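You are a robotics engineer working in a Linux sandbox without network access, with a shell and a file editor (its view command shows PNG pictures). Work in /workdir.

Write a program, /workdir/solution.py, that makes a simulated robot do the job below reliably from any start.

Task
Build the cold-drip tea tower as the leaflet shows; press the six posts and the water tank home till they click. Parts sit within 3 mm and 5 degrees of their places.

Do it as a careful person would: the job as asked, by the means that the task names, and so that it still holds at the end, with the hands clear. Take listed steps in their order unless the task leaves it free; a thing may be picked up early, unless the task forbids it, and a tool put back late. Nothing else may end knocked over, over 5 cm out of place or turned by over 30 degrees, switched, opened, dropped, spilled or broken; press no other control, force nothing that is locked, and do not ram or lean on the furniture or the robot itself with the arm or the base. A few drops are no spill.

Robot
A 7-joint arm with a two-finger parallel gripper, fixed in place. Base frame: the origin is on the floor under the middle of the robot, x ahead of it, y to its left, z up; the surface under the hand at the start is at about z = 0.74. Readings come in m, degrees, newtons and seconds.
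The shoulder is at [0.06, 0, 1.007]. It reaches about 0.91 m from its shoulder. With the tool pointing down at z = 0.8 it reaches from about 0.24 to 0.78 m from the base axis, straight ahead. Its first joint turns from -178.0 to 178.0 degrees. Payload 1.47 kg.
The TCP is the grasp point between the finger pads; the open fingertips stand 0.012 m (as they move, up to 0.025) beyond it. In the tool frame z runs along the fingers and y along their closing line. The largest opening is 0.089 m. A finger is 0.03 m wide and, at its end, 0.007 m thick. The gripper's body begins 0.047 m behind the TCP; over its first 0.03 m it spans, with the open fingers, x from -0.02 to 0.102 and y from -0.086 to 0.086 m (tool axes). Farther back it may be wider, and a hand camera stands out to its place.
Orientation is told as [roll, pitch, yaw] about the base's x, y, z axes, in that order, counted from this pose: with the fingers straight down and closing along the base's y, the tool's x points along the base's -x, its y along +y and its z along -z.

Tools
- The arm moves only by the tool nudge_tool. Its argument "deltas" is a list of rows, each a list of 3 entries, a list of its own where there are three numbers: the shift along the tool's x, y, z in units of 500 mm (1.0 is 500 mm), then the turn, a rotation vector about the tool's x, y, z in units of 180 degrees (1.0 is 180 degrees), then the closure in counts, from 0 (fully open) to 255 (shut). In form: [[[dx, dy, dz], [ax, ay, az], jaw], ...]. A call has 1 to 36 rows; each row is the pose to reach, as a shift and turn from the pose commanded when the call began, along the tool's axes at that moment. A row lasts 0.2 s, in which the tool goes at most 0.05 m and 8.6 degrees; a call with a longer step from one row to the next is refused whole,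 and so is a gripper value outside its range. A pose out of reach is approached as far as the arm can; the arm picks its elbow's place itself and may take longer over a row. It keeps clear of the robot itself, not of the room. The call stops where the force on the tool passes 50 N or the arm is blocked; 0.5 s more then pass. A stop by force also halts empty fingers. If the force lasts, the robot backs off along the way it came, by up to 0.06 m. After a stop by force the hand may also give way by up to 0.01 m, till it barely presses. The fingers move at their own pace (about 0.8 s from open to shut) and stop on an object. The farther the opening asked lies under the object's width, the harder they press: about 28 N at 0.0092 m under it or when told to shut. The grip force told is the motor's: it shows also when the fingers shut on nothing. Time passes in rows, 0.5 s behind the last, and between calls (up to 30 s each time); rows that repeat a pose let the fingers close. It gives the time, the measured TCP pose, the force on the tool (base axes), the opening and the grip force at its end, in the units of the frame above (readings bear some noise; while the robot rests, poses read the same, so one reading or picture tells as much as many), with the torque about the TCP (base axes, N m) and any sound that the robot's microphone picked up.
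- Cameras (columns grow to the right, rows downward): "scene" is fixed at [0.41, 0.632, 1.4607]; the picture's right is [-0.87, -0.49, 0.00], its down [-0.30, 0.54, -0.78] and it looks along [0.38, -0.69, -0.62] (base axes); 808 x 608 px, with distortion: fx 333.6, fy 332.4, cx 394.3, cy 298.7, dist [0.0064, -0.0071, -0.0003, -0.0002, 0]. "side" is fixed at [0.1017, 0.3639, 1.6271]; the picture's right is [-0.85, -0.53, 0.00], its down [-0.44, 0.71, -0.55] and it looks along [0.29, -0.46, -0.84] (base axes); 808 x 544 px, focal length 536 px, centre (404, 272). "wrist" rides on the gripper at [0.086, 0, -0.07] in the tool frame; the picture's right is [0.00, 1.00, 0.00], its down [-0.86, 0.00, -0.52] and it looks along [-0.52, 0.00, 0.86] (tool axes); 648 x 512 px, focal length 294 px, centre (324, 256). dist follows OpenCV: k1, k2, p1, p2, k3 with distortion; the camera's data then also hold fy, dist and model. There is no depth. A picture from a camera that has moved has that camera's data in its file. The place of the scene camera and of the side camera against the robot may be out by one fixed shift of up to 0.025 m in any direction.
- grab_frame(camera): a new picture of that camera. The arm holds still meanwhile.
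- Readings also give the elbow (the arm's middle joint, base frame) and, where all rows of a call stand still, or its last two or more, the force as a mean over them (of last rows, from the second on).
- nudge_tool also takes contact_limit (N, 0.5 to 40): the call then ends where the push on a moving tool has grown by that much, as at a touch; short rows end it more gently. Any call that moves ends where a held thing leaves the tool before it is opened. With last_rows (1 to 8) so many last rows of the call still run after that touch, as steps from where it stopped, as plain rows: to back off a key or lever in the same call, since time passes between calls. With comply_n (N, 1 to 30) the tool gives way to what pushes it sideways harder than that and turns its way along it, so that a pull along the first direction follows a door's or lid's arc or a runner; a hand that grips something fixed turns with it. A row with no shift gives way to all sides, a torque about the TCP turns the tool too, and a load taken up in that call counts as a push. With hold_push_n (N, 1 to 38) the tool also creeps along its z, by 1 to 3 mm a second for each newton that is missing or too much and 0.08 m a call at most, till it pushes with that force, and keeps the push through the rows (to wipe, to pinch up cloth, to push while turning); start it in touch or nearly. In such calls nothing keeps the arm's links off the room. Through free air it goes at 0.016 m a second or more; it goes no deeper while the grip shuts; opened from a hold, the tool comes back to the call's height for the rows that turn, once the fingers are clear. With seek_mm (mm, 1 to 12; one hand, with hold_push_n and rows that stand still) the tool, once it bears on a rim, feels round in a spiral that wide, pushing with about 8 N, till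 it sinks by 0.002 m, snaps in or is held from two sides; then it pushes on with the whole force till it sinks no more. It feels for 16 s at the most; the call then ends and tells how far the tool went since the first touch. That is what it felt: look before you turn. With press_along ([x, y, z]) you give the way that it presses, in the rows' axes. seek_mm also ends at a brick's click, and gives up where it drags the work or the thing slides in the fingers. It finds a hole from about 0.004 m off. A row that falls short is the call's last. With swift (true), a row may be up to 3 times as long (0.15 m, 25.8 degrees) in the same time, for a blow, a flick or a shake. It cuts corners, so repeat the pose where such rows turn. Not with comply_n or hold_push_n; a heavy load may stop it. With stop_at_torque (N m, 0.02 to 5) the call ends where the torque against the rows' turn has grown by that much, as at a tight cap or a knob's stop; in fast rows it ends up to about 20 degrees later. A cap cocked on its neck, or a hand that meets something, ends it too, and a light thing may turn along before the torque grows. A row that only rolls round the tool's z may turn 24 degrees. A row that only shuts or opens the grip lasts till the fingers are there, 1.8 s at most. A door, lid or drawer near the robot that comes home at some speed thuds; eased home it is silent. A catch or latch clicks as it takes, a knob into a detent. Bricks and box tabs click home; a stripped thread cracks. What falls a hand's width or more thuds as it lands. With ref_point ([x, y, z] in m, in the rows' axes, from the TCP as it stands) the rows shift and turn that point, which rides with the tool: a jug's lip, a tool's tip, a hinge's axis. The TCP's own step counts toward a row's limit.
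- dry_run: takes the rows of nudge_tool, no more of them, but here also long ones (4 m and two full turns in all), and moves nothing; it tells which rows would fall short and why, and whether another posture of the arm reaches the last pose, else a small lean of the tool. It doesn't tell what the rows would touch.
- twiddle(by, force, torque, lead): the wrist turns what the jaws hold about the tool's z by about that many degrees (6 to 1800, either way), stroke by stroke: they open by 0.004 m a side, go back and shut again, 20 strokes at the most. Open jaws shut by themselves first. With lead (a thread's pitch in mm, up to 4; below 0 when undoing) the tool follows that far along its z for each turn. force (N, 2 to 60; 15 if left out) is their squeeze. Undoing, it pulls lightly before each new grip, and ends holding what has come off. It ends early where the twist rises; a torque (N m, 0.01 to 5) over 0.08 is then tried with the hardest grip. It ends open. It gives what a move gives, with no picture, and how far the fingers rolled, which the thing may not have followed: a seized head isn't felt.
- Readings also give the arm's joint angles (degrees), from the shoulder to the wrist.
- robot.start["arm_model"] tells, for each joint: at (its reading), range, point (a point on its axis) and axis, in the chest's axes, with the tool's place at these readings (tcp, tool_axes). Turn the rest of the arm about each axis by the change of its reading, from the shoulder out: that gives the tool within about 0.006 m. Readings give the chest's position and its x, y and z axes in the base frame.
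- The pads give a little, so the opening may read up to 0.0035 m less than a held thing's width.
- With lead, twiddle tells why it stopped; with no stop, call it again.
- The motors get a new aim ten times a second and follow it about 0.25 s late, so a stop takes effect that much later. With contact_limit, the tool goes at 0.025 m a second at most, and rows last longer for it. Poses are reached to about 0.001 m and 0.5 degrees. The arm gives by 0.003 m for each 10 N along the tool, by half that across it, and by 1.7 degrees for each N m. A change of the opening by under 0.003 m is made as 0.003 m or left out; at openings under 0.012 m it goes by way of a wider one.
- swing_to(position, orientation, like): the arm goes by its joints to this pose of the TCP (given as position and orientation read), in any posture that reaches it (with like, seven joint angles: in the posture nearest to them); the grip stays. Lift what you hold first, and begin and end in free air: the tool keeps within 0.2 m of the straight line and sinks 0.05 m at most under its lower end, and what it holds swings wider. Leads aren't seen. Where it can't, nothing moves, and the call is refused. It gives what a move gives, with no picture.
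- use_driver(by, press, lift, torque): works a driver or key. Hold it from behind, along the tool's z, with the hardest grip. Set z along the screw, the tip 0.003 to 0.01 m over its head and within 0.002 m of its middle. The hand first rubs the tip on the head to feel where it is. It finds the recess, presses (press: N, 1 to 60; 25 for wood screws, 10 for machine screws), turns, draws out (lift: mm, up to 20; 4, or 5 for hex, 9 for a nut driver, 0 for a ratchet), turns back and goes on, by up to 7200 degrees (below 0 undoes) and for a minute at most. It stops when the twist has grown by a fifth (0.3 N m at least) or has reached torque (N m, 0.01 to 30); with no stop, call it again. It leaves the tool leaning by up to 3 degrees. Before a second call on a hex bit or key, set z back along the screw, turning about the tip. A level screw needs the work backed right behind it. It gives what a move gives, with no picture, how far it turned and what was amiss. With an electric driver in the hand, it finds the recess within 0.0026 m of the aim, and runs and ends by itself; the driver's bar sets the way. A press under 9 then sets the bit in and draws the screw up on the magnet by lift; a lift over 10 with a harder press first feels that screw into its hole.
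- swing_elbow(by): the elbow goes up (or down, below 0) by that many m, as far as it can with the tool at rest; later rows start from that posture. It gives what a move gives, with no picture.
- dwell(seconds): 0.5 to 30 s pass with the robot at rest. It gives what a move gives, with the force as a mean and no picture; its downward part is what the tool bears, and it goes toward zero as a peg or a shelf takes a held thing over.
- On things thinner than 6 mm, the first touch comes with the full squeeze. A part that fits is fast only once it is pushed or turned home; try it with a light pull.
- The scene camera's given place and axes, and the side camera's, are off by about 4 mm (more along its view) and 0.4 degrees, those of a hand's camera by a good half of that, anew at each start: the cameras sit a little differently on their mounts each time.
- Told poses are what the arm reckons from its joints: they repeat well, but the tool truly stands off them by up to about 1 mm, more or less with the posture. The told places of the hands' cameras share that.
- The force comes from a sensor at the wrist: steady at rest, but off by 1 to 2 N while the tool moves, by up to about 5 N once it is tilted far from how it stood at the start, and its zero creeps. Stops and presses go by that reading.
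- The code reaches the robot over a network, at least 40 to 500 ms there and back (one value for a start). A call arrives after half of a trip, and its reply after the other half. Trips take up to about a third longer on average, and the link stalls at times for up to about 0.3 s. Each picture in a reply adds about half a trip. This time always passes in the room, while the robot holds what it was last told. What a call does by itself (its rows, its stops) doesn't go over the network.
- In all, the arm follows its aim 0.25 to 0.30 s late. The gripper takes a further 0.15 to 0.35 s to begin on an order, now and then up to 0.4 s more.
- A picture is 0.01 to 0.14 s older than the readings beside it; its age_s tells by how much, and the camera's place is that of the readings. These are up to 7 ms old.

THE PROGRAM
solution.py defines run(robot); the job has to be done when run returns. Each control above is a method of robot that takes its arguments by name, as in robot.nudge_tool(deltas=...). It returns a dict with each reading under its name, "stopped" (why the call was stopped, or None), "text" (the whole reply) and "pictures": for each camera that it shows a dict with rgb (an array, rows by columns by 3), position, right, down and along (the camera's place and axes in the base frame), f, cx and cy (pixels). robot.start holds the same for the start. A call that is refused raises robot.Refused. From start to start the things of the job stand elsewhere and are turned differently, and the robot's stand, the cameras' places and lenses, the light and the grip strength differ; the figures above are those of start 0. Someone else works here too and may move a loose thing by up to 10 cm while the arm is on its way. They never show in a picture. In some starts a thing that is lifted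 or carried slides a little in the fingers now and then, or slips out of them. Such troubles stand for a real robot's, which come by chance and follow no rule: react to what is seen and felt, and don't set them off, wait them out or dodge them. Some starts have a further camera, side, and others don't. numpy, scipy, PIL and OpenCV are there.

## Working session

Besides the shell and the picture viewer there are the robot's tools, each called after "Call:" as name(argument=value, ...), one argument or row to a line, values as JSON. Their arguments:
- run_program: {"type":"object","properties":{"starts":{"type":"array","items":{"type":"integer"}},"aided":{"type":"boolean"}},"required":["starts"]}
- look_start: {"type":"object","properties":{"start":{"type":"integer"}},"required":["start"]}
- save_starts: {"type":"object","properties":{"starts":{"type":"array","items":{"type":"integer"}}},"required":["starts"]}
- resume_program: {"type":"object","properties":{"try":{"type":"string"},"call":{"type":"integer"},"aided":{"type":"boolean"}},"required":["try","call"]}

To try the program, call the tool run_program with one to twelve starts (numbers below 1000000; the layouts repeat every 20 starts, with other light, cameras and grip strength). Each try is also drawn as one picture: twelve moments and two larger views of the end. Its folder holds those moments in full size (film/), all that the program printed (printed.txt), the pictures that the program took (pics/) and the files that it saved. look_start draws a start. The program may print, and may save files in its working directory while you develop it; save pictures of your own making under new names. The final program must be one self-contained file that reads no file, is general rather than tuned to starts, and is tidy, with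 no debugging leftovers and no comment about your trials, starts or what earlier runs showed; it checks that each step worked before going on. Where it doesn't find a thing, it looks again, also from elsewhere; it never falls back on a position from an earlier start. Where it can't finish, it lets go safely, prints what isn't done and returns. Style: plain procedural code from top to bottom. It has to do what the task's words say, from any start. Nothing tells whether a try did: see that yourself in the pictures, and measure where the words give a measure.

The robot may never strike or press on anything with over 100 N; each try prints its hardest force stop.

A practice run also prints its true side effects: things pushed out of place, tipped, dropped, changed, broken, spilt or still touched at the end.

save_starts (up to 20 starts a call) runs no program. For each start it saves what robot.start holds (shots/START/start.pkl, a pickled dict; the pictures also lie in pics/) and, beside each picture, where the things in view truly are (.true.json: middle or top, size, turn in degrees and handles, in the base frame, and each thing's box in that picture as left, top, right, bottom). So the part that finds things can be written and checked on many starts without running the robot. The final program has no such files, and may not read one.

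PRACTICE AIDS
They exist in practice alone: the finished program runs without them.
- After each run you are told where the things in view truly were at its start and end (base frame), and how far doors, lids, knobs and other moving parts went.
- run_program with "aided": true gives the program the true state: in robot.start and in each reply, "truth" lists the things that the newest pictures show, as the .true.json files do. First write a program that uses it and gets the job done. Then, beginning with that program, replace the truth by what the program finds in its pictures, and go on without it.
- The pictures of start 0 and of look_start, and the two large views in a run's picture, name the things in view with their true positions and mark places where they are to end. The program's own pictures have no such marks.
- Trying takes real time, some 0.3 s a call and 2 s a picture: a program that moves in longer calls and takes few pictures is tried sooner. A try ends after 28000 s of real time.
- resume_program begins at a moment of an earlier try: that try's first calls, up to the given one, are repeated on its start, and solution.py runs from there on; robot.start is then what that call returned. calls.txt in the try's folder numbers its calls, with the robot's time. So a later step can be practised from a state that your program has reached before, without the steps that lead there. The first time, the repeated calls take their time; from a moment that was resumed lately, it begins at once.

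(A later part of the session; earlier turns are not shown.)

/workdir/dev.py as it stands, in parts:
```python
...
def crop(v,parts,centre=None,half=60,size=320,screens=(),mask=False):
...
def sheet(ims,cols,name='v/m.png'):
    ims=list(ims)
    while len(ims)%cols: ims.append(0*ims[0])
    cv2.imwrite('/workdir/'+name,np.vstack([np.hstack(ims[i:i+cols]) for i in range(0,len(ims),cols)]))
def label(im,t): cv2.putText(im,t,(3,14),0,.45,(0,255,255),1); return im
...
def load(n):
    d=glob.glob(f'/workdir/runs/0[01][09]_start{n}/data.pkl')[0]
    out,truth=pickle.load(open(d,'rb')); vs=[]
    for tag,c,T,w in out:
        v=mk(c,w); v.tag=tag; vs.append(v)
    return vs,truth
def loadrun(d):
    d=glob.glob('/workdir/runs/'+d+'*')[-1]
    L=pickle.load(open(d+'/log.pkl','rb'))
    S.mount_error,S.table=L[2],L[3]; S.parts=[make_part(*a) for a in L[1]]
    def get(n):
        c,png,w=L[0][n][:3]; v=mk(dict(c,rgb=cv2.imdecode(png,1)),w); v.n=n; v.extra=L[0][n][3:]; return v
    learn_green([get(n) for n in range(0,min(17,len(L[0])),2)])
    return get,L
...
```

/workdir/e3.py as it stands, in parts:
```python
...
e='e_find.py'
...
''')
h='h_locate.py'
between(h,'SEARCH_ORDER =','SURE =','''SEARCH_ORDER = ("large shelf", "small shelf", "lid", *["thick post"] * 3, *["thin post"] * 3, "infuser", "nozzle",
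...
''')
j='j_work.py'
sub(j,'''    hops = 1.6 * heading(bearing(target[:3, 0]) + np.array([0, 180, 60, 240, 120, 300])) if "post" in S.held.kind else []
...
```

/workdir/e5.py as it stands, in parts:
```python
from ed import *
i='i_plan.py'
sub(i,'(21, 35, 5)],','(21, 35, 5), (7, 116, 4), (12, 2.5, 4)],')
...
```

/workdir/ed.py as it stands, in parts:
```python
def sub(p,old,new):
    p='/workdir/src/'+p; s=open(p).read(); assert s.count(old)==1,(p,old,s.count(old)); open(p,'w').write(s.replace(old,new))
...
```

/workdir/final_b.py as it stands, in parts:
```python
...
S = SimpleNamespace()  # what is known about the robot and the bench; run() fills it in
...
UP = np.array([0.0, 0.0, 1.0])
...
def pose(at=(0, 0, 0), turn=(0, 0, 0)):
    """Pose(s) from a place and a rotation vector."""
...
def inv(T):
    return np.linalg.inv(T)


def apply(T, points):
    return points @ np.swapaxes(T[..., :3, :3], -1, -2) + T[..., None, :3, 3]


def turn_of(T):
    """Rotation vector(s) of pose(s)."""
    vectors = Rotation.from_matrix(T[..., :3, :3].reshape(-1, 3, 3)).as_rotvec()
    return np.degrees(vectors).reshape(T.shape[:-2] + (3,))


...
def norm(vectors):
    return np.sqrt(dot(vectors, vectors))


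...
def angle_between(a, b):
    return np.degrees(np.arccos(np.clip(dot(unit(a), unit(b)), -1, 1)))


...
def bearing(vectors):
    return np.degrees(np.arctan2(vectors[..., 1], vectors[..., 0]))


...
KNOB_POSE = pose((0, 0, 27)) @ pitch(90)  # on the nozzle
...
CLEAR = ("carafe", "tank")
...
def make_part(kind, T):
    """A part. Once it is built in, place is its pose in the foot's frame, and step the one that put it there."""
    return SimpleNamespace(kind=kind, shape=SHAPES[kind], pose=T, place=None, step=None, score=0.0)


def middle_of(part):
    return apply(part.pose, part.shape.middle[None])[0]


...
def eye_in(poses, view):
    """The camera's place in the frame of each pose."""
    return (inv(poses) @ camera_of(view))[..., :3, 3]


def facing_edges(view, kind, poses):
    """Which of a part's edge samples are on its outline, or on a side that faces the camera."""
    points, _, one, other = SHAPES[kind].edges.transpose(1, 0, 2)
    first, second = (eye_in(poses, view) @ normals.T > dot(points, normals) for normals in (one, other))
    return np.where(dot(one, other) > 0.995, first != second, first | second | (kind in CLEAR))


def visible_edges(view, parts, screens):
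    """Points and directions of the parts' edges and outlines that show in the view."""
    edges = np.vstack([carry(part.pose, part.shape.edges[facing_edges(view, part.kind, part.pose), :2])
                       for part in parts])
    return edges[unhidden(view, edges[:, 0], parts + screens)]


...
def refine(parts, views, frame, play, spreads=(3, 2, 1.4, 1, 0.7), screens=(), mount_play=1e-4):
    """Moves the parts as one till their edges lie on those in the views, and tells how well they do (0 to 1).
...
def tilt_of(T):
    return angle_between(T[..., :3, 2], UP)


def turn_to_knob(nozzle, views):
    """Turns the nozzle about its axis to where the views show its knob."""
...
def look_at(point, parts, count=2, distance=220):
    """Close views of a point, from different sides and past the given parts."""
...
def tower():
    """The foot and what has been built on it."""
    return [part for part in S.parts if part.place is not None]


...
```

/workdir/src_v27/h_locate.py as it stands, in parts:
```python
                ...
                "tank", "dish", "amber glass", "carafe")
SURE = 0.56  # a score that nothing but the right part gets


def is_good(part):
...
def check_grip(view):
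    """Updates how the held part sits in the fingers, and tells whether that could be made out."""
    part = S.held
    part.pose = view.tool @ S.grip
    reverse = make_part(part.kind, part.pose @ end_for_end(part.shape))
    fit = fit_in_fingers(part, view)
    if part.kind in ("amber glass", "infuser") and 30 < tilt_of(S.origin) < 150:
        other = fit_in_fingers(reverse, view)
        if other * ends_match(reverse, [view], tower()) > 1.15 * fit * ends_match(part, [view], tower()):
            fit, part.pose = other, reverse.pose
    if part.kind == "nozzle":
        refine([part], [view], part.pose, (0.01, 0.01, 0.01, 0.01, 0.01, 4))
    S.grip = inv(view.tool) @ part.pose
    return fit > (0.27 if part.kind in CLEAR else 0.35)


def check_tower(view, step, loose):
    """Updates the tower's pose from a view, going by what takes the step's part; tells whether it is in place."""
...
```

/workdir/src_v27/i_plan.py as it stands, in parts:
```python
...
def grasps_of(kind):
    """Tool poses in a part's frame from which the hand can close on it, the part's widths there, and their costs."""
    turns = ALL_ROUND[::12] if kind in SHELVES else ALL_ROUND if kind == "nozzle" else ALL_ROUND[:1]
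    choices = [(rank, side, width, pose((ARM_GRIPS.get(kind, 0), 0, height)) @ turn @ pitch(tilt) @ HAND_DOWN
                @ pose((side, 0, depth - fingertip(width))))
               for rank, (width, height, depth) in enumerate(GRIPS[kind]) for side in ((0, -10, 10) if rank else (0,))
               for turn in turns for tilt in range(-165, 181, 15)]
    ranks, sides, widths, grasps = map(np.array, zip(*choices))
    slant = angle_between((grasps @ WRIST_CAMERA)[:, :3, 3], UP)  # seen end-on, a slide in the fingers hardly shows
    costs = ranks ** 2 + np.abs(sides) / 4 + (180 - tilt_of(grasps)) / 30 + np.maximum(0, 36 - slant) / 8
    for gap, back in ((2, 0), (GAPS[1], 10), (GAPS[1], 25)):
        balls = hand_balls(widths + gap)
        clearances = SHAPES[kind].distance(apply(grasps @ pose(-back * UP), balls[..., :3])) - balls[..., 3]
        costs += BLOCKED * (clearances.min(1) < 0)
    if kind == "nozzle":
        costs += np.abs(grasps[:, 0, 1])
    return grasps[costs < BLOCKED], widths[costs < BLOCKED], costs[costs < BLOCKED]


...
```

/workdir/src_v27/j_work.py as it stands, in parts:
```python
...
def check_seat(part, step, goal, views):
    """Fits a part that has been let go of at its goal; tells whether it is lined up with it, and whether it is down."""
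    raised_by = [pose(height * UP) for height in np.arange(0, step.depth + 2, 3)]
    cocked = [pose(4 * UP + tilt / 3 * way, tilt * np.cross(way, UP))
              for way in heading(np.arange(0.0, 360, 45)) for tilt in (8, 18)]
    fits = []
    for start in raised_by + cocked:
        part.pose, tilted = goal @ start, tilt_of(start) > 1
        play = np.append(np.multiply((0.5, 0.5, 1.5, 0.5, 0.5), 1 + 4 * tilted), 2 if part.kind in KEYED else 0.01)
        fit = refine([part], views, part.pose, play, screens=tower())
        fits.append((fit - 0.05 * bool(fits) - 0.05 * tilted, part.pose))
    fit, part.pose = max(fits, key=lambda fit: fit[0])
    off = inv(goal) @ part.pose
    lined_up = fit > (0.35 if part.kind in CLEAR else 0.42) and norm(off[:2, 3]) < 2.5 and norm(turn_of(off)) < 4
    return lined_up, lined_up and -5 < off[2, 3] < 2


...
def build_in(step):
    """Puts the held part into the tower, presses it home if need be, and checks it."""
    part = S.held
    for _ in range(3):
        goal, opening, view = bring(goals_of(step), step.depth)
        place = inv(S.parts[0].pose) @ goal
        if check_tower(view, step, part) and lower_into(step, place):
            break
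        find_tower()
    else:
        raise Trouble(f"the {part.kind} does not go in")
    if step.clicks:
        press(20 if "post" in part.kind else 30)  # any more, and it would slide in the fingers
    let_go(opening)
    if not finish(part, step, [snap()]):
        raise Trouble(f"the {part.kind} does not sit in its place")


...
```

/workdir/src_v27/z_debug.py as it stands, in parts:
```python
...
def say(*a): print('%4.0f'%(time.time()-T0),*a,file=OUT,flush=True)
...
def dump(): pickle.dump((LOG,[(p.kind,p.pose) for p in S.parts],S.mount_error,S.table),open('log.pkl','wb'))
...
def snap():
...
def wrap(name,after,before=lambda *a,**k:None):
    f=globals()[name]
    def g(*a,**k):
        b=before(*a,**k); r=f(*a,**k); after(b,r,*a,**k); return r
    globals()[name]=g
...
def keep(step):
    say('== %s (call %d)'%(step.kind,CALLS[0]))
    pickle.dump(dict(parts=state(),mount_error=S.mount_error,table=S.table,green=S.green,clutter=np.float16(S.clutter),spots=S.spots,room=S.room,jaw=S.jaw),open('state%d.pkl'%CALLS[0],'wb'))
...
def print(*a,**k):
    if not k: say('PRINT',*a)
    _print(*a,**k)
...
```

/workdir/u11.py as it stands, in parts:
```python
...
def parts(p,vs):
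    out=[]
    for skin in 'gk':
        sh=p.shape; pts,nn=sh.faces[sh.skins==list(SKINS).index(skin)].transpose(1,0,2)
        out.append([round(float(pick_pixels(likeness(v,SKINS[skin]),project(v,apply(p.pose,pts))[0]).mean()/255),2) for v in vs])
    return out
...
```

```bash
cd /workdir; export OMP_NUM_THREADS=1 OPENBLAS_NUM_THREADS=1; for r in 025_start149 028_start178 028_start170; do echo $r; sed -n '/== nozzle/,/== tank/p' runs/$r/log.txt | cut -c1-170 | grep -v "carried\|swung\|nudge"; done
```

```text
025_start149
1472 == nozzle (call 236)
1483 inspect nozzle 0.50->0.67 moved 0.5 tilt 0 [ 490. -439.  769.] [26, 27] ERR [ 0.  -0.2  1.1] tilt 0/0
1492 plan nozzle cost 2.4 tilt 0 open 52 [-44.  39.  -1.  91.   1.  50.  86.] 
1506   approach [20  6  0] False off [-0.   0.4 -0.4] 0.4 F [-1.0, -0.1, 0.9]
1511 PRINT Trying again: the fingers did not close on the nozzle.
1511 == nozzle (call 255)
1514    TRUTH moved drip nozzle [ 491. -433.  761.] [ 494. -542.  751.]
1519 inspect nozzle 0.67->0.69 moved 98.8 tilt 62 [ 496. -537.  758.] [29, 30] ERR [ 0.2 -1.1  0.6] tilt 62/62
1529 plan nozzle cost 8.2 tilt 60 open 52 [-49.  50.  -0.  76.  -6.  45. 117.] 
1546   approach [20  6  0] False off [-0.4 -0.7  0.2] 0.2 F [-1.0, 0.1, 1.3]
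1554  took: v31 fit 0.68/0.74 shift [-0.7  0.3 -0.1] w 29.1
1572  grip v32 fits [6.9 7.1 6.9 6.5 4.6] change [-0.3  0.1  0. ] [-3.3 -0.1 -2. ] ERR [-0.8  0.4  2.1] tilt 0/1
1572  tower v32 True fits 0.71 0.77 change [ 0.5 -0.3] 0.24 ERR [-1.1  0.2  1.4] tilt 0/0
1576   approach [28.2] False off [-0.   0.3 27.9] 0.1 F [-1.2, 0.0, -0.3]
1582  grip v33 fits [7.6 7.6 4.4 5.2 4.1] change [-0.1  0.   0.1] [-0.  0. -0.] ERR [-0.5  0.2  2.6] tilt 0/1
1583  tower v33 True fits 0.68 0.74 change [ 0.3 -0.1] 0.11 ERR [-0.8  0.1  1.4] tilt 0/0
1583  to axis fit 0.00 [0. 0. 0.]
1593   approach [22.2 19.2  9.6] False off [ 0.8 -0.5  9.4] 0.3 F [-1.1, 0.3, -0.5]
1602   approach [ 8.6 -2.  -7. ] True off [-0.  -0.3 -0.2] 0.6 F [-1.3, 0.5, 1.8]
1609  tower v34 True fits 0.68 0.65 change [-0.1  0.2] -0.15 ERR [-1.   0.3  1.4] tilt 0/0
1610  seat True True fits 0.72 0.77 [ 0.   0.3  0.5  0.1 -0.7  0.2] ERR [-0.2  0.3  2.5] tilt 1/0
1610 == tank (call 305)
028_start178
1567 == nozzle (call 765)
1578 inspect nozzle 0.63->0.69 moved 1.0 tilt 0 [671. 399. 768.] [123, 124] ERR [ 0.3 -0.3  0.1] tilt 0/0
1587 plan nozzle cost 5.3 tilt 15 open 52 [  37.   56.   -1.   65.  -13.   50. -127.] 
1597   approach [20  6  0] False off [ 0.3  0.1 -0.4] 0.1 F [-0.5, 1.1, -0.6]
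1602  took: v125 fit 0.70/0.74 shift [ 0.1 -0.5 -0.1] w 30.0
1612  grip v126 fits [6.8 6.8 3.  3.8 3.7] change [-0.1 -0.2  0.1] [0.7 0.  2.6] ERR [-1.1  0.1  1.1] tilt 0/0
1612  tower v126 True fits 0.60 0.78 change [ 0.  -0.2] 0.23 ERR [-0.8 -0.8  0.3] tilt 0/0
1614   approach [28.2] False off [-0.2  0.3 28.1] 0.1 F [-0.4, 1.6, -1.4]
1619  grip v127 fits [6.8 6.8 2.5 3.2 3. ] change [-0.1 -0.   0.1] [-0.3  0.  -1.1] ERR [-0.2  0.2  0.8] tilt 0/1
1619  tower v127 True fits 0.57 0.71 change [-0.1 -0. ] -0.01 ERR [-0.9 -0.9  0.3] tilt 0/0
1619  to axis fit 0.52 [0.6 0.5 0. ]
1628   approach [22.2 19.2  9.6] False off [-0.3 -0.1  9.6] 0.2 F [-0.9, 1.5, -1.8]
1635   approach [ 8.6 -2.  -7. ] True off [-0.2  0.3  0.3] 0.5 F [-0.6, 1.3, -0.1]
1640  tower v128 True fits 0.56 0.71 change [-0.1  0.1] 0.03 ERR [-1.  -0.8  0.3] tilt 0/0
1641  seat True True fits 0.65 0.66 [ 0.3 -0.5 -0.6  0.3  0.3  1.5] ERR [-0.7 -0.5  0.3] tilt 0/0
1641 == tank (call 812)
028_start170
1644 == nozzle (call 803)
1655 inspect nozzle 0.66->0.63 moved 0.4 tilt 89 [832. 360. 755.] [123, 124] ERR [ 1.1  0.1 -0.5] tilt 89/90
1666 plan nozzle cost 25.6 tilt 135 open 52 [ 28.  79.  -6.  41. -28.  18.  32.] ('REST', array([500. ,  66. , 755.1]), np.float64(89.99999999999999))
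1680   approach [20  6  0] False off [-0.7  0.3  0.7] 0.1 F [0.8, 0.3, 0.7]
1686  took: v125 fit 0.65/0.64 shift [-0.4 -0.3 -0.1] w 29.2
1702  grip v126 fits [7.6 7.7 6.9 5.7 5.2] change [-0.4 -0.2 -0.1] [ 0.4 -0.   0.5] ERR [ 0.1 -1.1 -0.4] tilt 90/90
1705   approach [22] False off [ 0.6 -0.3 21.3] 0.4 F [0.5, 0.2, -0.3]
1712   approach [  8   2  -4 -10] True off [-0.  -0.5 -0.3] 0.2 F [0.6, -0.2, 1.4]
1714 == nozzle (call 849)
1719    TRUTH moved drip nozzle [515.  82. 799.] [515.  82. 753.]
1722 inspect nozzle 0.63->0.72 moved 0.8 tilt 90 [524.  80. 755.] [127, 128] ERR [ 0.2 -0.6 -0.5] tilt 90/90
1729 plan nozzle cost 10.7 tilt 90 open 52 [  6.  21.   3. 125.   4.  35. -23.] 
1739   approach [20  6  0] False off [ 0.5 -0.9  0.9] 0.1 F [1.0, 0.2, -0.4]
1744  took: v129 fit 0.77/0.71 shift [-0.  -0.3 -0.1] w 29.9
1759  grip v130 fits [7.5 7.5 4.7 4.5 4.3] change [-0.2  0.2  0.2] [-0.1 -0.  -0. ] ERR [ 0.6 -0.5 -0.4] tilt 0/0
1759  tower v130 True fits 0.58 0.81 change [-0.3 -0.8] 0.06 ERR [ 0.6 -2.   0.2] tilt 0/0
1761   approach [28.2] False off [ 0.2 -0.1 28.3] 0.3 F [0.4, 1.2, 0.6]
1766  grip v131 fits [7.7 7.7 4.8 4.7 4.4] change [-0.1  0.1 -0. ] [-0.2 -0.1 -0. ] ERR [ 0.5 -1.1 -0.1] tilt 0/0
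1767  tower v131 True fits 0.67 0.75 change [-0.1 -0.1] 0.14 ERR [ 0.5 -2.   0.2] tilt 0/0
1767  to axis fit 0.00 [0. 0. 0.]
1774   approach [22.2 19.2  9.6] False off [ 0.4 -0.3 10.1] 0.4 F [0.4, 0.7, 0.6]
1780   approach [ 8.6 -2.  -7. ] True off [-0.4 -0.1 -1. ] 0.5 F [0.5, 0.9, 2.7]
1784  tower v132 True fits 0.62 0.82 change [0.6 0. ] 0.23 ERR [ 1.  -2.   0.2] tilt 0/0
1784  seat True True fits 0.65 0.53 [ 0.1 -0.3 -1.4 -0.1 -0.1 -1.3] ERR [ 1.6  0.1 -0.6] tilt 0/0
1785 == tank (call 900)
```

```bash
cd /workdir; export OMP_NUM_THREADS=1 OPENBLAS_NUM_THREADS=1; cat > u66.py <<'E'
from dev import *
ims=[]
for run,ns in (('025_start149',(31,32,33,34)),('028_start178',(125,126,127,128))):
    get,L=loadrun(run)
    for n in ns:
        v=get(n); st,held,tr=v.extra
        k,T,_=[s for s in st if s[0]=='nozzle'][0]
        p=make_part('nozzle',T)
        t=[t for t in tr if t['name']=='drip nozzle'][0]
        print(run,n,'yaw model %.1f truth %s'%(bearing(T[:3,0])+90,t['yaw']),'tool yaw %.1f'%bearing(v.tool[:3,1]), 'cam in part',eye_in(T,v))
        ims.append(label(crop(v,[p],half=45,size=420),f'{run} {n}'))
sheet(ims,4)
E
python u66.py
```

```text
025_start149 31 yaw model 41.5 truth 78.0 tool yaw 108.3 cam in part [-117.95 -117.88   34.83]
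025_start149 32 yaw model 95.7 truth 94.0 tool yaw 140.7 cam in part [-84.44 -83.94   7.55]
025_start149 33 yaw model 96.5 truth 91.0 tool yaw 137.6 cam in part [-90.04 -78.46   7.87]
025_start149 34 yaw model 96.4 truth 91.0 tool yaw 137.6 cam in part [-125.64 -109.84   36.16]
028_start178 125 yaw model 140.8 truth 141.0 tool yaw 80.9 cam in part [-63.51 107.97 159.  ]
028_start178 126 yaw model 58.5 truth 62.0 tool yaw -1.4 cam in part [-56.37  94.86 105.58]
028_start178 127 yaw model 59.0 truth 65.0 tool yaw 1.6 cam in part [-60.8   92.29 105.68]
028_start178 128 yaw model 58.8 truth 64.0 tool yaw 0.3 cam in part [-65.66 105.96 158.08]
```

View /workdir/v/m.png

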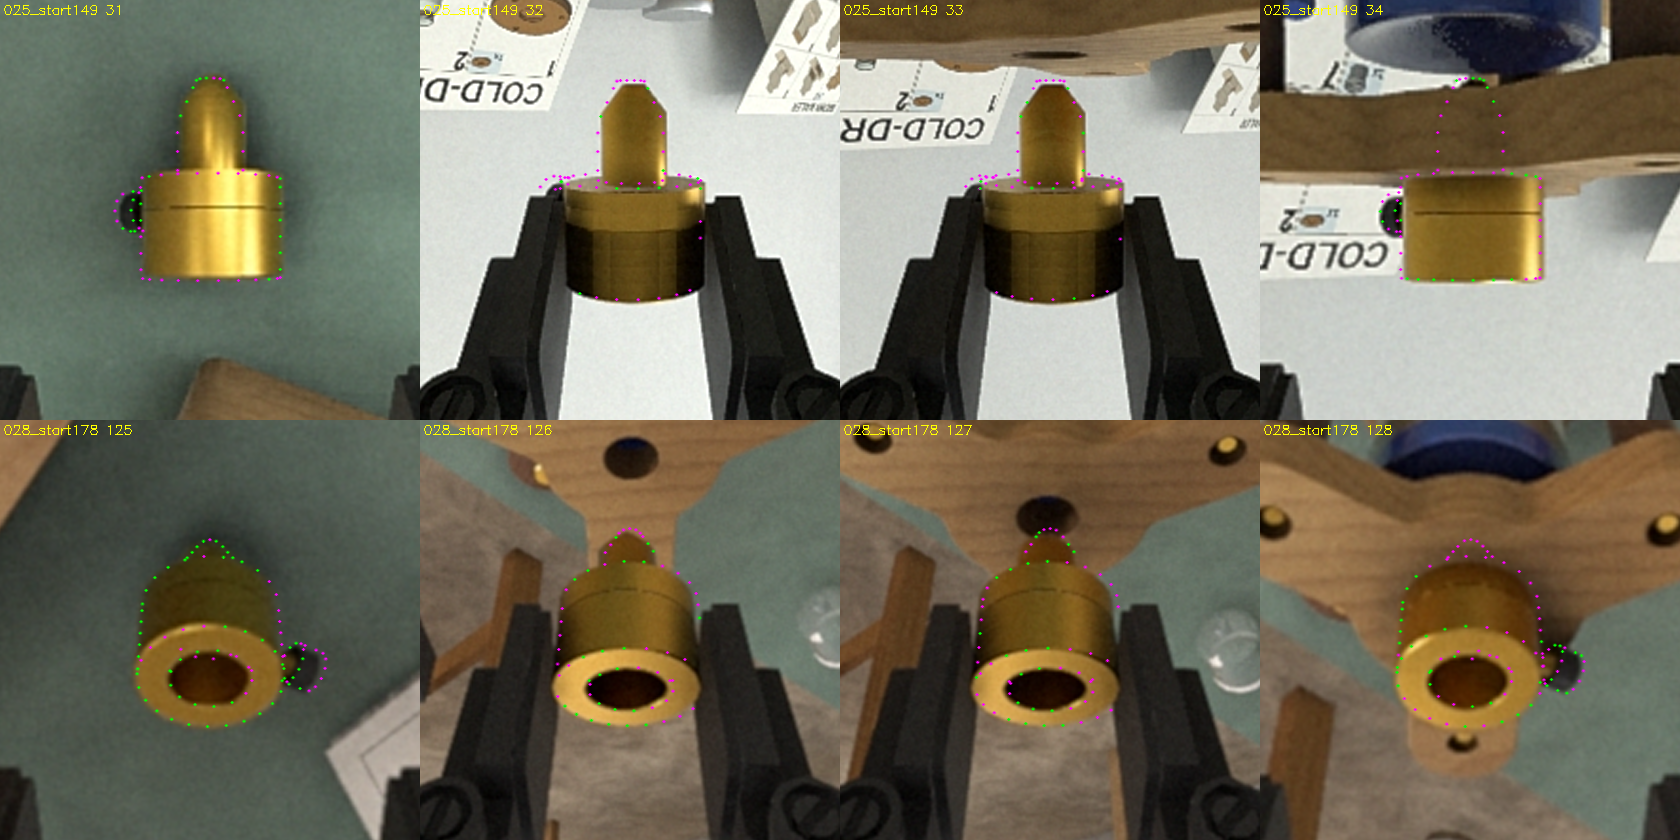

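```bash
cd /workdir; export OMP_NUM_THREADS=1 OPENBLAS_NUM_THREADS=1; cat > u67.py <<'E'
from dev import *
import pickle
D=[]
w=lambda a:(a+180)%360-180
for d in sorted(glob.glob('runs/02[0-9]_start*')+glob.glob('runs/01[5-9]_start*')+glob.glob('runs/030_start*')):
    try: L=pickle.load(open(d+'/log.pkl','rb'))
    except Exception: continue
    LOG=L[0]; out=[]; keep=[]
    for n,l in enumerate(LOG):
        if len(l)<6 or not l[5]: continue
        held=l[4] and l[4][0]=='nozzle'; prev=n and LOG[n-1][4] and LOG[n-1][4][0]=='nozzle'; nxt=n+1<len(LOG) and LOG[n+1][4] and LOG[n+1][4][0]=='nozzle'
        if not(held or prev or nxt): continue
        t=[t for t in l[5] if t['name']=='drip nozzle']; s=[s for s in l[3] if s[0]=='nozzle']
        if not t or not s or t[0].get('tilt',0)>8: continue
        T=s[0][1]; cam=apply(inv(T),1000*np.array(l[0]['position'])[None])[0]
        out.append('%s%d(az%.0f el%.0f):%.1f'%('H' if held else 'a' if prev else 'b',n,bearing(cam),90-angle_between(cam-27*UP,UP),w(bearing(T[:3,0])+90-t[0]['yaw'])))
        keep.append((n,'H' if held else 'a' if prev else 'b',l,t[0]['yaw']))
    if out: print(d[5:],' '.join(out)); D.append((d[5:],L[2],L[3],keep))
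pickle.dump(D,open('v/noz.pkl','wb'))
E
python u67.py
```

```text
015_start63 b119(az0 el60):-0.8 H120(az-0 el48):-0.3 H121(az-1 el48):0.1 a122(az-3 el60):1.2
015_start65 b109(az-0 el61):-0.4 H110(az1 el48):-0.4 H111(az1 el48):-1.0 a112(az-0 el60):1.0
015_start72 b152(az30 el45):-1.3 H153(az30 el33):-1.5 H154(az30 el33):-0.8 a155(az29 el46):-0.4
015_start74 b166(az-30 el46):2.0 H167(az-30 el34):2.2 H168(az-29 el34):1.2 a169(az-29 el46):1.0
015_start77 b108(az0 el60):-0.9 H109(az-0 el47):-0.7 H110(az-1 el47):0.0 a111(az-1 el60):0.3
018_start80 H336(az135 el-40):-4.0 H337(az131 el-39):0.1 a338(az131 el-26):-0.3
018_start82 b113(az30 el60):1.2 H114(az30 el48):0.8 H115(az31 el48):0.1 a116(az31 el60):0.0
018_start90 H128(az105 el7):0.6 H129(az111 el7):-5.7 H130(az112 el7):-6.1 a131(az112 el19):-6.3
018_start91 b118(az-179 el60):2.0 H119(az-180 el48):1.2 H120(az-179 el48):0.6 a121(az-179 el60):0.9
018_start93 b128(az16 el90):-1.2 H129(az-15 el78):-1.5 H130(az-17 el78):0.1 a131(az-29 el90):-0.1
018_start95 b155(az-180 el60):0.1 H156(az180 el47):0.4 H157(az-179 el48):-1.2 a158(az-176 el60):-3.2
019_start84 H173(az105 el50):16.0 H174(az103 el50):18.8 a175(az104 el61):16.9
020_start104 H112(az-135 el47):0.9 H113(az-136 el47):1.7 a114(az-135 el34):1.3
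020_start70 H135(az120 el47):-2.3 H136(az120 el47):-2.7 a137(az119 el35):-1.2
020_start72 b122(az30 el46):1.9 H123(az30 el34):2.3 H124(az30 el33):2.4 a125(az33 el46):-0.8
020_start80 b115(az-180 el60):0.6 H116(az-180 el48):1.3 H117(az-180 el48):1.5 a118(az180 el60):1.4
020_start91 b116(az-180 el60):2.2 H117(az-180 el48):1.9 H118(az179 el47):3.4 a119(az178 el60):3.6
020_start93 b146(az-65 el90):1.7 H147(az-14 el78):1.5 H148(az-13 el78):0.5 a149(az84 el90):-1.1
021_start106 b120(az-150 el33):2.0 H121(az-150 el21):2.1 H122(az-151 el21):3.6 a123(az-150 el32):3.2
021_start108 b108(az180 el47):-1.1 H109(az180 el36):-1.7 H110(az180 el36):-1.6 a111(az180 el47):-1.8
021_start109 b119(az150 el60):1.1 H120(az150 el48):1.1 H121(az152 el47):-1.7 a122(az152 el60):-2.5
021_start115 b115(az180 el60):-1.1 H116(az180 el48):-1.1 H117(az-179 el48):-0.8 a118(az-177 el60):-3.1
021_start116 b113(az180 el60):-1.3 H114(az180 el48):-1.6 H115(az178 el48):-0.6 a116(az176 el60):1.9
022_start121 b109(az-180 el60):-0.5 H110(az-179 el48):-0.5 H111(az-179 el48):-1.4 a112(az-179 el60):-2.0
022_start122 b111(az-0 el60):1.0 H112(az-0 el48):0.0 H113(az0 el48):0.1 a114(az1 el60):-1.1
022_start123 b128(az0 el60):-0.7 H129(az-0 el47):-0.6 H130(az-0 el48):-0.2 a131(az-1 el60):-0.6
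022_start125 b122(az1 el60):0.9 H123(az0 el48):1.1 H124(az1 el48):0.4 a125(az2 el60):-0.9
022_start127 b114(az15 el46):0.2 H115(az15 el33):0.5 H116(az15 el33):-0.8 a117(az16 el46):-1.7
022_start134 b119(az-30 el46):3.9 H120(az-30 el33):3.5 H121(az-28 el33):1.3 a122(az-27 el46):0.4
023_start135 b108(az-180 el60):-1.1 H109(az180 el47):-1.8 H110(az179 el48):-0.4 a111(az-180 el60):-1.1
023_start137 b109(az0 el60):-0.2 H110(az0 el48):-0.7 H111(az-0 el47):-0.8 a112(az0 el60):-1.5
023_start138 b112(az135 el47):-0.4 H113(az135 el36):-0.9 H114(az135 el36):-1.3 a115(az135 el47):-1.0
023_start139 b118(az180 el60):-1.5 H119(az180 el48):-1.6 H120(az179 el48):-0.2 a121(az178 el60):0.7
023_start141 b113(az180 el60):-0.6 H114(az-180 el48):-1.3 H115(az178 el48):1.1 a116(az177 el60):2.0
023_start142 b113(az30 el60):1.5 H114(az30 el48):1.4 H115(az32 el48):-0.8 a116(az32 el60):-1.6
024_start144 H154(az120 el61):-3.5 H155(az117 el61):-1.2 a156(az118 el48):-1.3
024_start156 b189(az180 el60):-0.5 H190(az-180 el47):-1.0 H191(az-180 el47):-0.9 a192(az-179 el60):-1.6
024_start159 H197(az-120 el-9):2.6 H198(az-122 el-6):5.9 a199(az-122 el6):5.7
025_start149 H32(az-135 el-8):1.7 H33(az-139 el-8):5.5 a34(az-139 el4):5.4
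028_start160 b117(az180 el60):0.7 H118(az180 el48):1.3 H119(az-180 el48):0.5 a120(az-179 el61):0.5
028_start164 H110(az-135 el47):0.6 H111(az-135 el47):0.0 a112(az-136 el33):-0.9
028_start165 b113(az0 el60):-0.8 H114(az0 el48):-0.4 H115(az-0 el48):0.1 a116(az-0 el60):0.2
028_start170 H130(az120 el47):-2.1 H131(az120 el47):-2.4 a132(az121 el34):-2.3
028_start173 b120(az-16 el89):-0.9 H121(az-16 el77):-1.8 H122(az-18 el77):-0.2 a123(az-42 el89):-0.4
028_start178 b125(az120 el47):-0.2 H126(az120 el35):-3.5 H127(az123 el35):-6.0 a128(az121 el47):-5.2
029_start161 b118(az180 el60):-0.7 H119(az180 el47):-1.1 H120(az-179 el48):-1.9 a121(az-179 el60):-1.7
029_start162 b115(az0 el60):1.2 H116(az0 el47):0.9 H117(az1 el47):0.3 a118(az0 el60):0.9
029_start163 b122(az0 el60):-1.0 H123(az0 el48):-1.3 H124(az-1 el48):-0.0 a125(az-1 el60):0.2
029_start167 b151(az15 el45):0.1 H152(az15 el33):-0.9 H153(az15 el33):-0.7 a154(az16 el46):-2.3
029_start168 b113(az-180 el47):-0.4 H114(az-180 el36):-0.6 H115(az-180 el36):-0.8 a116(az-179 el47):-1.9
030_start169 b125(az-180 el60):1.6 H126(az180 el47):0.9 H127(az-180 el48):0.7 a128(az-179 el60):-0.2
030_start171 b300(az-180 el60):2.1 H301(az-180 el48):1.6 H302(az-180 el48):1.8 a303(az-178 el60):1.0
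030_start172 b134(az30 el46):-1.7 H135(az30 el33):-1.6 H136(az28 el33):0.3 a137(az27 el46):1.2
030_start174 b121(az-150 el60):0.9 H122(az-151 el48):1.3 H123(az-149 el48):-1.2 a124(az-148 el60):-1.2
030_start175 b155(az-179 el60):1.1 H156(az-179 el47):0.6 H157(az-179 el48):0.9 a158(az-177 el60):-0.4
030_start176 b115(az-180 el60):-1.1 H116(az-180 el48):-1.2 H117(az180 el48):-1.6 a118(az179 el60):-0.4
```

```bash
cd /workdir; export OMP_NUM_THREADS=1 OPENBLAS_NUM_THREADS=1; cat > u68.py <<'E'
from dev import *
w=lambda a:(a+180)%360-180
D=pickle.load(open('v/noz.pkl','rb'))
R=[]
for run,mount,table,keep in D:
    get,L=loadrun(run); out=[]
    for n,tag,l,yaw in keep:
        if tag=='b': continue
        v=get(n); S.parts=[]
        for k,T,pl in l[3]:
            S.parts.append(make_part(k,T)); S.parts[-1].place=pl
        p=[p for p in S.parts if p.kind=='nozzle'][0]; e=lambda:w(bearing(p.pose[:3,0])+90-yaw)
        e0=e(); az=bearing(eye_in(p.pose,v))
        refine([p],[v],p.pose,(.5,.5,1.5,.5,.5,.01),screens=tower())
        knob=make_part('knob',p.pose@KNOB_POSE)
        shown=len(visible_edges(v,[knob],[p]+tower()))/facing_edges(v,'knob',knob.pose).sum()
        T=p.pose
        refine([p],[v],p.pose,(.01,.01,.01,.01,.01,4),screens=tower()); e1=e(); p.pose=T
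        turn_to_knob(p,[v]); e2=e(); refine([p],[v],p.pose,(.01,.01,.01,.01,.01,4),(2,1.4,1,.7),screens=tower()); e3=e()
        out.append('%s az%4.0f sh%.2f %5.1f>%5.1f|%5.1f>%5.1f'%(tag,az,shown,e0,e1,e2,e3)); R.append((tag=='a',az,shown,e0,e1,e3))
    print('%-13s'%run,'   '.join(out),flush=True)
pickle.dump(np.array(R),open('v/nozR.pkl','wb'))
E
python u68.py
```

```text
015_start63   H az  -0 sh1.00  -0.3>  0.0|  3.7>  0.1   H az  -1 sh1.00   0.1>  1.7|  0.1>  0.2   a az  -2 sh1.00   1.2> -0.7|  5.2>  1.6
015_start65   H az   2 sh1.00  -0.4> -1.0| -4.4> -1.3   H az   2 sh1.00  -1.0>  1.1| -1.0> -0.6   a az   1 sh1.00   1.0>  0.6|  1.0>  0.6
015_start72   H az  28 sh0.86  -1.5> -1.0| -1.5> -1.5   H az  28 sh0.86  -0.8>  0.1| -0.8> -0.1   a az  27 sh1.00  -0.4>  0.8| -0.4>  0.8
015_start74   H az -30 sh0.86   2.2>  1.7| -1.8>  1.2   H az -30 sh0.86   1.2>  1.0|  1.2>  1.0   a az -29 sh1.00   1.0>  0.9| -3.0>  0.5
015_start77   H az  -0 sh1.00  -0.7> -0.0| -0.7> -0.0   H az  -1 sh1.00   0.0>  0.4|  0.0>  0.4   a az  -1 sh1.00   0.3>  0.3|  4.3>  0.5
018_start80   H az 133 sh0.59  -4.0>  1.3|  4.0>  1.5   H az 129 sh0.55   0.1>  0.7| -7.9> -8.7   a az 130 sh0.00  -0.3> -0.1|-36.3>-36.3
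018_start82   H az  28 sh1.00   0.8> -0.1| -3.2> -0.2   H az  30 sh1.00   0.1> -0.2|  0.1> -0.2   a az  30 sh1.00   0.0> -1.9| -4.0> -2.0
018_start90   H az 105 sh0.45   0.6> -6.2|-107.4>-108.7   H az 112 sh0.41  -5.7> -6.1|-105.7>-105.6   H az 112 sh0.41  -6.1> -6.1|-102.1>-101.9   a az 112 sh1.00  -6.3> -6.7| -6.3> -6.7
018_start91   H az-180 sh0.24   1.2>  0.6|-174.8>-174.7   H az-179 sh0.19   0.6>  0.4|-179.4>179.5   a az-179 sh0.48   0.9>  0.3|-127.1>-132.5
018_start93   H az -13 sh1.00  -1.5>  0.4| -1.5>  0.3   H az -14 sh1.00   0.1>  0.1|  0.1>  0.1   a az   9 sh1.00  -0.1> -0.2|  3.9> -0.1
018_start95   H az 180 sh0.24   0.4> -0.2|-179.6>-179.8   H az-179 sh0.24  -1.2> -3.1|178.8>178.5   a az-176 sh0.50  -3.2> -0.5|112.8>115.5
019_start84   H az 106 sh0.05  16.0> 18.4|124.0>127.0   H az 104 sh0.05  18.8> 17.5|122.8>123.0   a az 105 sh1.00  16.9> 20.2| -3.1> -1.9
020_start104  H az-135 sh0.05   0.9>  1.3|-167.1>-168.4   H az-136 sh0.05   1.7>  1.6|-158.3>-160.3   a az-135 sh0.64   1.3>  2.9|-14.7>-15.1
020_start70   H az 120 sh0.00  -2.3> -2.4|129.7>130.3   H az 120 sh0.00  -2.7> -2.8|101.3>100.1   a az 119 sh1.00  -1.2> -3.2|  2.8> -3.1
020_start72   H az  28 sh0.86   2.3>  2.4|  6.3>  3.3   H az  28 sh0.86   2.4> -0.6|  6.4>  4.3   a az  32 sh1.00  -0.8> -1.5| -0.8> -1.5
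020_start80   H az 179 sh0.00   1.3>  1.7|-22.7>-23.2   H az 178 sh0.00   1.5>  1.6|-178.5>-178.7   a az 178 sh0.38   1.4>  0.7|-110.6>-111.4
020_start91   H az-180 sh0.00   1.9>  1.9|-178.1>-179.7   H az 179 sh0.05   3.4>  4.1|179.4>-178.6   a az 178 sh0.48   3.6> -0.1|-112.4>-111.9
020_start93   H az -12 sh1.00   1.5>  1.0| -2.5>  0.9   H az -11 sh1.00   0.5>  0.2| -3.5>  0.1   a az  47 sh1.00  -1.1> -1.5|-13.1>-11.3
021_start106  H az-149 sh0.09   2.1>  2.8| -1.9> -2.2   H az-150 sh0.05   3.6>  3.1| 63.6> 62.0   a az-149 sh0.18   3.2>  5.5|147.2>149.1
021_start108  H az-180 sh0.00  -1.7> -1.5| 30.3> 30.2   H az-180 sh0.00  -1.6> -1.5| 30.4> 30.3   a az 180 sh0.24  -1.8> -1.6|-149.8>-151.9
021_start109  H az 150 sh0.14   1.1>  0.6|153.1>153.4   H az 153 sh0.18  -1.7> -1.8|150.3>152.2   a az 153 sh0.55  -2.5> -1.5| -2.5> -1.5
021_start115  H az-180 sh0.24  -1.1> -1.4|178.9>178.9   H az-179 sh0.24  -0.8> -2.1|179.2>-179.9   a az-177 sh0.48  -3.1> -0.6|112.8>116.9
021_start116  H az 179 sh0.24  -1.6> -0.8|-177.6>-178.2   H az 177 sh0.24  -0.6> -0.6|175.4>176.1   a az 175 sh0.50   1.9> -0.1|-114.1>-117.3
022_start121  H az-178 sh0.24  -0.5>  0.6|-176.5>-175.5   H az-178 sh0.24  -1.4> -1.3|-177.4>-179.8   a az-177 sh0.38  -2.0> -0.6|-130.0>-133.3
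022_start122  H az  -0 sh1.00   0.0> -0.1| -4.0> -1.1   H az   0 sh1.00   0.1> -1.2|  4.0>  3.8   a az   1 sh1.00  -1.1> -0.3| -1.1> -0.3
022_start123  H az  -0 sh1.00  -0.6> -0.3| -4.6> -0.5   H az  -1 sh1.00  -0.2>  0.3|  3.8>  0.3   a az  -1 sh1.00  -0.6> -0.7|  3.4> -0.6
022_start125  H az   1 sh1.00   1.1> -0.2| -2.9> -0.8   H az   2 sh1.00   0.4> -0.2|  0.3> -0.2   a az   3 sh1.00  -0.9> -0.4| -0.9> -0.4
022_start127  H az  15 sh1.00   0.5> -0.6|  4.4>  1.9   H az  15 sh1.00  -0.8> -1.1|  3.2>  1.5   a az  16 sh1.00  -1.7> -2.2|  2.3>  3.6
022_start134  H az -29 sh0.82   3.5>  1.6| -0.5>  1.5   H az -27 sh0.86   1.3>  0.9| -2.7> -0.1   a az -27 sh1.00   0.4>  0.4|  0.4>  0.4
023_start135  H az 180 sh0.24  -1.8> -1.0|178.2>-179.6   H az 179 sh0.24  -0.4> -1.1|179.6>178.9   a az-180 sh0.48  -1.1>  0.8|  2.9>  1.2
023_start137  H az   0 sh1.00  -0.7> -0.7| -0.7> -0.7   H az   0 sh1.00  -0.8> -1.0| -0.8> -1.0   a az   1 sh1.00  -1.5> -1.3| -1.5> -1.3
023_start138  H az 134 sh0.00  -0.9> -1.1|-36.9>-36.9   H az 134 sh0.00  -1.3> -1.9|-33.3>-32.9   a az 134 sh0.68  -1.0> -3.1| -5.0> -3.3
023_start139  H az-178 sh0.24  -1.6> -0.8| 14.4> 16.4   H az-179 sh0.24  -0.2>  1.0|-176.2>-178.3   a az 180 sh0.38   0.7>  0.2|-115.3>-115.3
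023_start141  H az 180 sh0.24  -1.3>  1.1|178.7>-179.9   H az 178 sh0.24   1.1>  2.3|177.1>178.2   a az 177 sh0.48   2.0> -0.4|-114.0>-117.4
023_start142  H az  32 sh1.00   1.4> -0.1|  1.4> -0.1   H az  35 sh0.95  -0.8> -0.3| -0.8> -0.3   a az  35 sh1.00  -1.6> -0.5| -5.6> -1.3
024_start144  H az 120 sh0.14  -3.5> -1.1|112.5>111.8   H az 117 sh0.09  -1.2> -0.9|102.8>103.0   a az 117 sh1.00  -1.3> -2.3| -1.3> -2.3
024_start156  H az-179 sh0.00  -1.0> -1.2|-21.0>-24.1   H az-179 sh0.00  -0.9> -1.7|179.1>179.9   a az-178 sh0.38  -1.6> -0.5|126.4>124.3
024_start159  H az-119 sh0.50   2.6>  4.0| 22.6> 23.9   H az-122 sh0.45   5.9>  6.0| 29.9> 28.9   a az-122 sh0.86   5.7>  6.6|  1.7>  4.4
025_start149  H az-135 sh0.45   1.7>  4.8|  5.7>  5.1   H az-139 sh0.36   5.5>  5.0|  5.5>  5.0   a az-139 sh0.50   5.4>  4.2| -6.6> -6.3
028_start160  H az-180 sh0.00   1.3>  0.9| 21.3> 23.2   H az-179 sh0.00   0.5>  0.1|-179.5>-179.5   a az-179 sh0.38   0.5>  0.7|116.5>114.0
028_start164  H az-133 sh0.09   0.6> -0.1|-167.4>-167.3   H az-133 sh0.09   0.0> -0.5|-116.0>-115.7   a az-134 sh0.64  -0.9>  2.5|-12.9>-13.1
028_start165  H az   0 sh1.00  -0.4>  0.1| -0.4>  0.1   H az  -0 sh1.00   0.1>  0.1|  0.1>  0.1   a az  -0 sh1.00   0.2>  0.6|  0.2>  0.6
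028_start170  H az 122 sh0.00  -2.1> -2.6|133.9>134.9   H az 122 sh0.00  -2.4> -3.0| 97.6> 95.7   a az 122 sh0.86  -2.3> -3.0| -6.3> -3.1
028_start173  H az -17 sh1.00  -1.8> -0.8|  2.2> -0.7   H az -19 sh1.00  -0.2> -0.1|  3.8>  0.0   a az -36 sh1.00  -0.4> -0.5| -4.4> -0.5
028_start178  H az 121 sh0.00  -3.5> -3.5|-179.5>-176.5   H az 123 sh0.05  -6.0> -5.5|-74.0>-72.7   a az 122 sh0.91  -5.2> -3.9|  2.8> -3.7
029_start161  H az-179 sh0.00  -1.1> -1.2| 22.9> 23.1   H az-178 sh0.00  -1.9> -1.6|-177.9>-178.6   a az-178 sh0.38  -1.7> -0.4|-125.7>-131.0
029_start162  H az  -0 sh1.00   0.9>  0.5| -3.1> -0.2   H az   1 sh1.00   0.3>  1.0| -3.7> -1.0   a az   0 sh1.00   0.9> -0.6| -3.1> -0.7
029_start163  H az  -0 sh1.00  -1.3>  0.0|  2.7>  0.2   H az  -1 sh1.00  -0.0>  0.2| -4.0> -2.9   a az  -2 sh1.00   0.2> -1.8|  4.2>  0.2
029_start167  H az  16 sh1.00  -0.9> -1.1|  3.1>  1.0   H az  16 sh1.00  -0.7> -0.8|  3.3>  1.9   a az  17 sh1.00  -2.3> -2.1|  1.7>  0.3
029_start168  H az-178 sh0.00  -0.6> -0.5| 35.4> 35.4   H az-178 sh0.00  -0.8> -1.1| 35.2> 35.3   a az-178 sh0.24  -1.9> -2.2|118.1>114.8
030_start169  H az-179 sh0.19   0.9>  0.0|-19.1>-19.4   H az-178 sh0.19   0.7>  0.2|-179.3>-177.0   a az-178 sh0.43  -0.2>  0.1|115.8>118.5
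030_start171  H az-178 sh0.05   1.6>  0.9| 25.6> 26.1   H az-177 sh0.00   1.8>  1.4|177.8>-178.2   a az-176 sh0.38   1.0>  0.0|121.0>122.9
030_start172  H az  29 sh0.86  -1.6>  0.2| -1.6> -0.5   H az  27 sh0.86   0.3>  0.6|  4.3>  1.6   a az  26 sh1.00   1.2>  0.0|  1.2>  0.0
030_start174  H az-150 sh0.14   1.3>  0.5|  9.3> 10.0   H az-148 sh0.09  -1.2> -0.8|-145.2>-145.1   a az-147 sh0.59  -1.2>  0.5|106.8>110.9
030_start175  H az-178 sh0.24   0.6>  0.1|-15.4>-16.0   H az-178 sh0.19   0.9>  1.1|176.9>-179.9   a az-176 sh0.38  -0.4> -0.3|-112.4>-114.4
030_start176  H az 179 sh0.19  -1.2> -1.6|-177.2>-178.5   H az 179 sh0.14  -1.6> -1.0|178.4>179.2   a az 178 sh0.38  -0.4>  0.2|-116.4>-119.2
```

```bash
cd /workdir; sed -n 56,88p src/z_debug.py | cut -c1-260; cat resume.txt; ls runs/028_start178/state* runs/024_start159/state* | tr '\n' ' '; grep -n "== nozzle" runs/024_start159/log.txt runs/028_start178/log.txt runs/028_start170/log.txt
```

```text
wrap('carry_to',lambda b,r,q:np.abs(S.q-q).max()>5 and say('  carried, off',(S.q-q).round()))
wrap('swing',lambda b,r,q,*a:S.held and say('  swung',b.round(),q.round()),lambda *a:S.q)
wrap('towards_axis',lambda b,r,*a:say(' to axis fit %.2f'%FITS[-1],r))
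wrap('press_top',lambda *a:say(' pressed top'))
wrap('find_tower',lambda b,r:say(' find_tower',six(inv(b)@S.parts[0].pose)),lambda:S.parts[0].pose)
wrap('take_stock',lambda b,r:(say('stock table %.1f'%S.table,six(S.mount_error),' '.join('%s %.2f'%(p.kind[:5],p.score) for p in S.parts)),dump()))
wrap('give_up_grip',lambda *a:0,lambda:say('SLIP',S.held.kind,'at',middle_of(S.held),'low %.0f'%(surface_of(S.held)[:,2].min()-S.table),'from',S.origin[:3,3],'foot',S.parts[0].pose[:2,3]))
def keep(step):
    say('== %s (call %d)'%(step.kind,CALLS[0]))
    pickle.dump(dict(parts=state(),mount_error=S.mount_error,table=S.table,green=S.green,clutter=np.float16(S.clutter),spots=S.spots,room=S.room,jaw=S.jaw),open('state%d.pkl'%CALLS[0],'wb'))
wrap('work_on',lambda *a:dump(),keep)
_run=run
_print=print
def print(*a,**k):
    if not k: say('PRINT',*a)
    _print(*a,**k)
def run(robot):
    global OUT,take_stock,steps_left
    OUT=open('log.txt','w'); S.last=robot.start
    if robot.start['clock']>1:
        d=pickle.load(open(open('/workdir/resume.txt').read().strip(),'rb')); stock=take_stock
        def take_stock():
            global take_stock
            take_stock=stock
            for k,T,pl in d.pop('parts'): S.parts.append(make_part(k,T)); S.parts[-1].place=pl; S.parts[-1].score=.5
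            for p in tower()[1:]: p.step=min((s for s in STEPS if s.kind==p.kind),key=lambda s:norm(s.place[:3,3]-p.place[:3,3]))
            S.__dict__.update(d); S.clutter=np.float32(S.clutter); S.in_doubt=False
        built=sum(p[2] is not None for p in d['parts'])-1; left=steps_left
        def steps_left(): return left() if S.parts else STEPS[built:]
    try: _run(Spy(robot))
    except Exception: say(traceback.format_exc()); raise
    finally: dump()
    _print('real time %.0f'%(time.time()-T0))
/workdir/runs/024_start149/state784.pkl
runs/024_start159/state1046.pkl runs/024_start159/state1069.pkl runs/024_start159/state1075.pkl runs/024_start159/state1119.pkl runs/024_start159/state1135.pkl runs/024_start159/state1190.pkl runs/024_start159/state1219.pkl runs/024_start159/state122.pkl runs/024_start159/state1310.pkl runs/024_start159/state1360.pkl runs/024_start159/state1388.pkl runs/024_start159/state1394.pkl runs/024_start159/state146.pkl runs/024_start159/state152.pkl runs/024_start159/state192.pkl runs/024_start159/state238.pkl runs/024_start159/state285.pkl runs/024_start159/state335.pkl runs/024_start159/state385.pkl runs/024_start159/state412.pkl runs/024_start159/state422.pkl runs/024_start159/state460.pkl runs/024_start159/state571.pkl runs/024_start159/state621.pkl runs/024_start159/state671.pkl runs/024_start159/state697.pkl runs/024_start159/state703.pkl runs/024_start159/state709.pkl runs/024_start159/state784.pkl runs/024_start159/state829.pkl runs/024_start159/state873.pkl runs/024_start159/state901.pkl runs/024_start159/state907.pkl runs/024_start159/state957.pkl runs/024_start159/state983.pkl runs/024_start159/state992.pkl runs/028_start178/state141.pkl runs/028_start178/state164.pkl runs/028_start178/state170.pkl runs/028_start178/state213.pkl runs/028_start178/state260.pkl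 runs/028_start178/state308.pkl runs/028_start178/state353.pkl runs/028_start178/state403.pkl runs/028_start178/state418.pkl runs/028_start178/state469.pkl runs/028_start178/state518.pkl runs/028_start178/state567.pkl runs/028_start178/state617.pkl runs/028_start178/state667.pkl runs/028_start178/state718.pkl runs/028_start178/state765.pkl runs/028_start178/state812.pkl runs/028_start178/state864.pkl runs/024_start159/log.txt:355:2386 == nozzle (call 1119)
runs/024_start159/log.txt:359:2423 == nozzle (call 1135)
runs/028_start178/log.txt:259:1567 == nozzle (call 765)
runs/028_start170/log.txt:274:1644 == nozzle (call 803)
runs/028_start170/log.txt:289:1714 == nozzle (call 849)
```

```bash
cd /workdir; export OMP_NUM_THREADS=1 OPENBLAS_NUM_THREADS=1; python - <<'E'
from ed import *
sub('h_locate.py','''    if part.kind == "nozzle":
        refine([part], [view], part.pose, (0.01, 0.01, 0.01, 0.01, 0.01, 4))
    S.grip''','''    if part.kind == "nozzle" and abs(bearing(eye_in(part.pose, view))) < 40:  # its knob faces the camera
        refine([part], [view], part.pose, ONLY_TURN)
    S.grip''')
sub('h_locate.py','''SURE = 0.56  # a score that nothing but the right part gets
''','''SURE = 0.56  # a score that nothing but the right part gets
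ONLY_TURN = 0.01, 0.01, 0.01, 0.01, 0.01, 4
''')
sub('i_plan.py','''    if kind == "nozzle":
        costs += np.abs(grasps[:, 0, 1])
''','''    if kind == "nozzle":  # its knob had best face the camera, and be clear of the fingers
        costs += 3 * grasps[:, 0, 1] ** 2 + 0.5 * (grasps[:, 0, 0] < 0)
''')
sub('j_work.py','''    off = inv(goal) @ part.pose
    lined_up = fit > (0.35 if part.kind in CLEAR else 0.42) and norm(off[:2, 3]) < 2.5 and norm(turn_of(off)) < 4
''','''    if part.kind == "nozzle":
        turn_to_knob(part, views)
        refine([part], views, part.pose, ONLY_TURN, (2, 1.4, 1, 0.7), tower())
    off = inv(goal) @ part.pose
    lined_up = fit > (0.35 if part.kind in CLEAR else 0.42) and norm(off[:2, 3]) < 2.5
    lined_up = lined_up and tilt_of(off) < 4 and abs(turn_of(off)[2]) < 3
''')
sub('j_work.py','''    if not finish(part, step, [snap()]):
''','''    if not finish(part, step, [] if part.kind == "nozzle" else [snap()]):  # one view does not tell the knob's turn
''')
import pickle
d=pickle.load(open('runs/028_start178/state812.pkl','rb'))
d['parts']=[(k,T,None if k=='nozzle' else pl) for k,T,pl in d['parts']]
pickle.dump(d,open('v/state178.pkl','wb')); open('resume.txt','w').write('/workdir/v/state178.pkl')
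E
cat > src/z_noz.py <<'E'
_fin=finish; DONE=[]
def finish(part,step,views):
    if part.kind=='nozzle' and not DONE:
        DONE.append(1); vs=look_at(middle_of(part),tower(),10); say('collected',[v.n for v in vs]); dump()
    return _fin(part,step,views)
def yaws(*a,**k):
    t={x['name']:x for x in TRUTH.get('now',[])}
    if 'drip nozzle' in t and 'tower foot' in t: say('      true nozzle turn',(t['drip nozzle']['yaw']-t['tower foot']['yaw']+60)%120-60)
wrap('check_seat',yaws)
E
sh build.sh "src/z_debug.py src/z_noz.py"; awk 'length>120' src/[a-w]_*.py; sed -n 812,813p runs/028_start178/calls.txt
```

```text
812 1401.1 s grab_frame
813 1403.6 s swing_to
```

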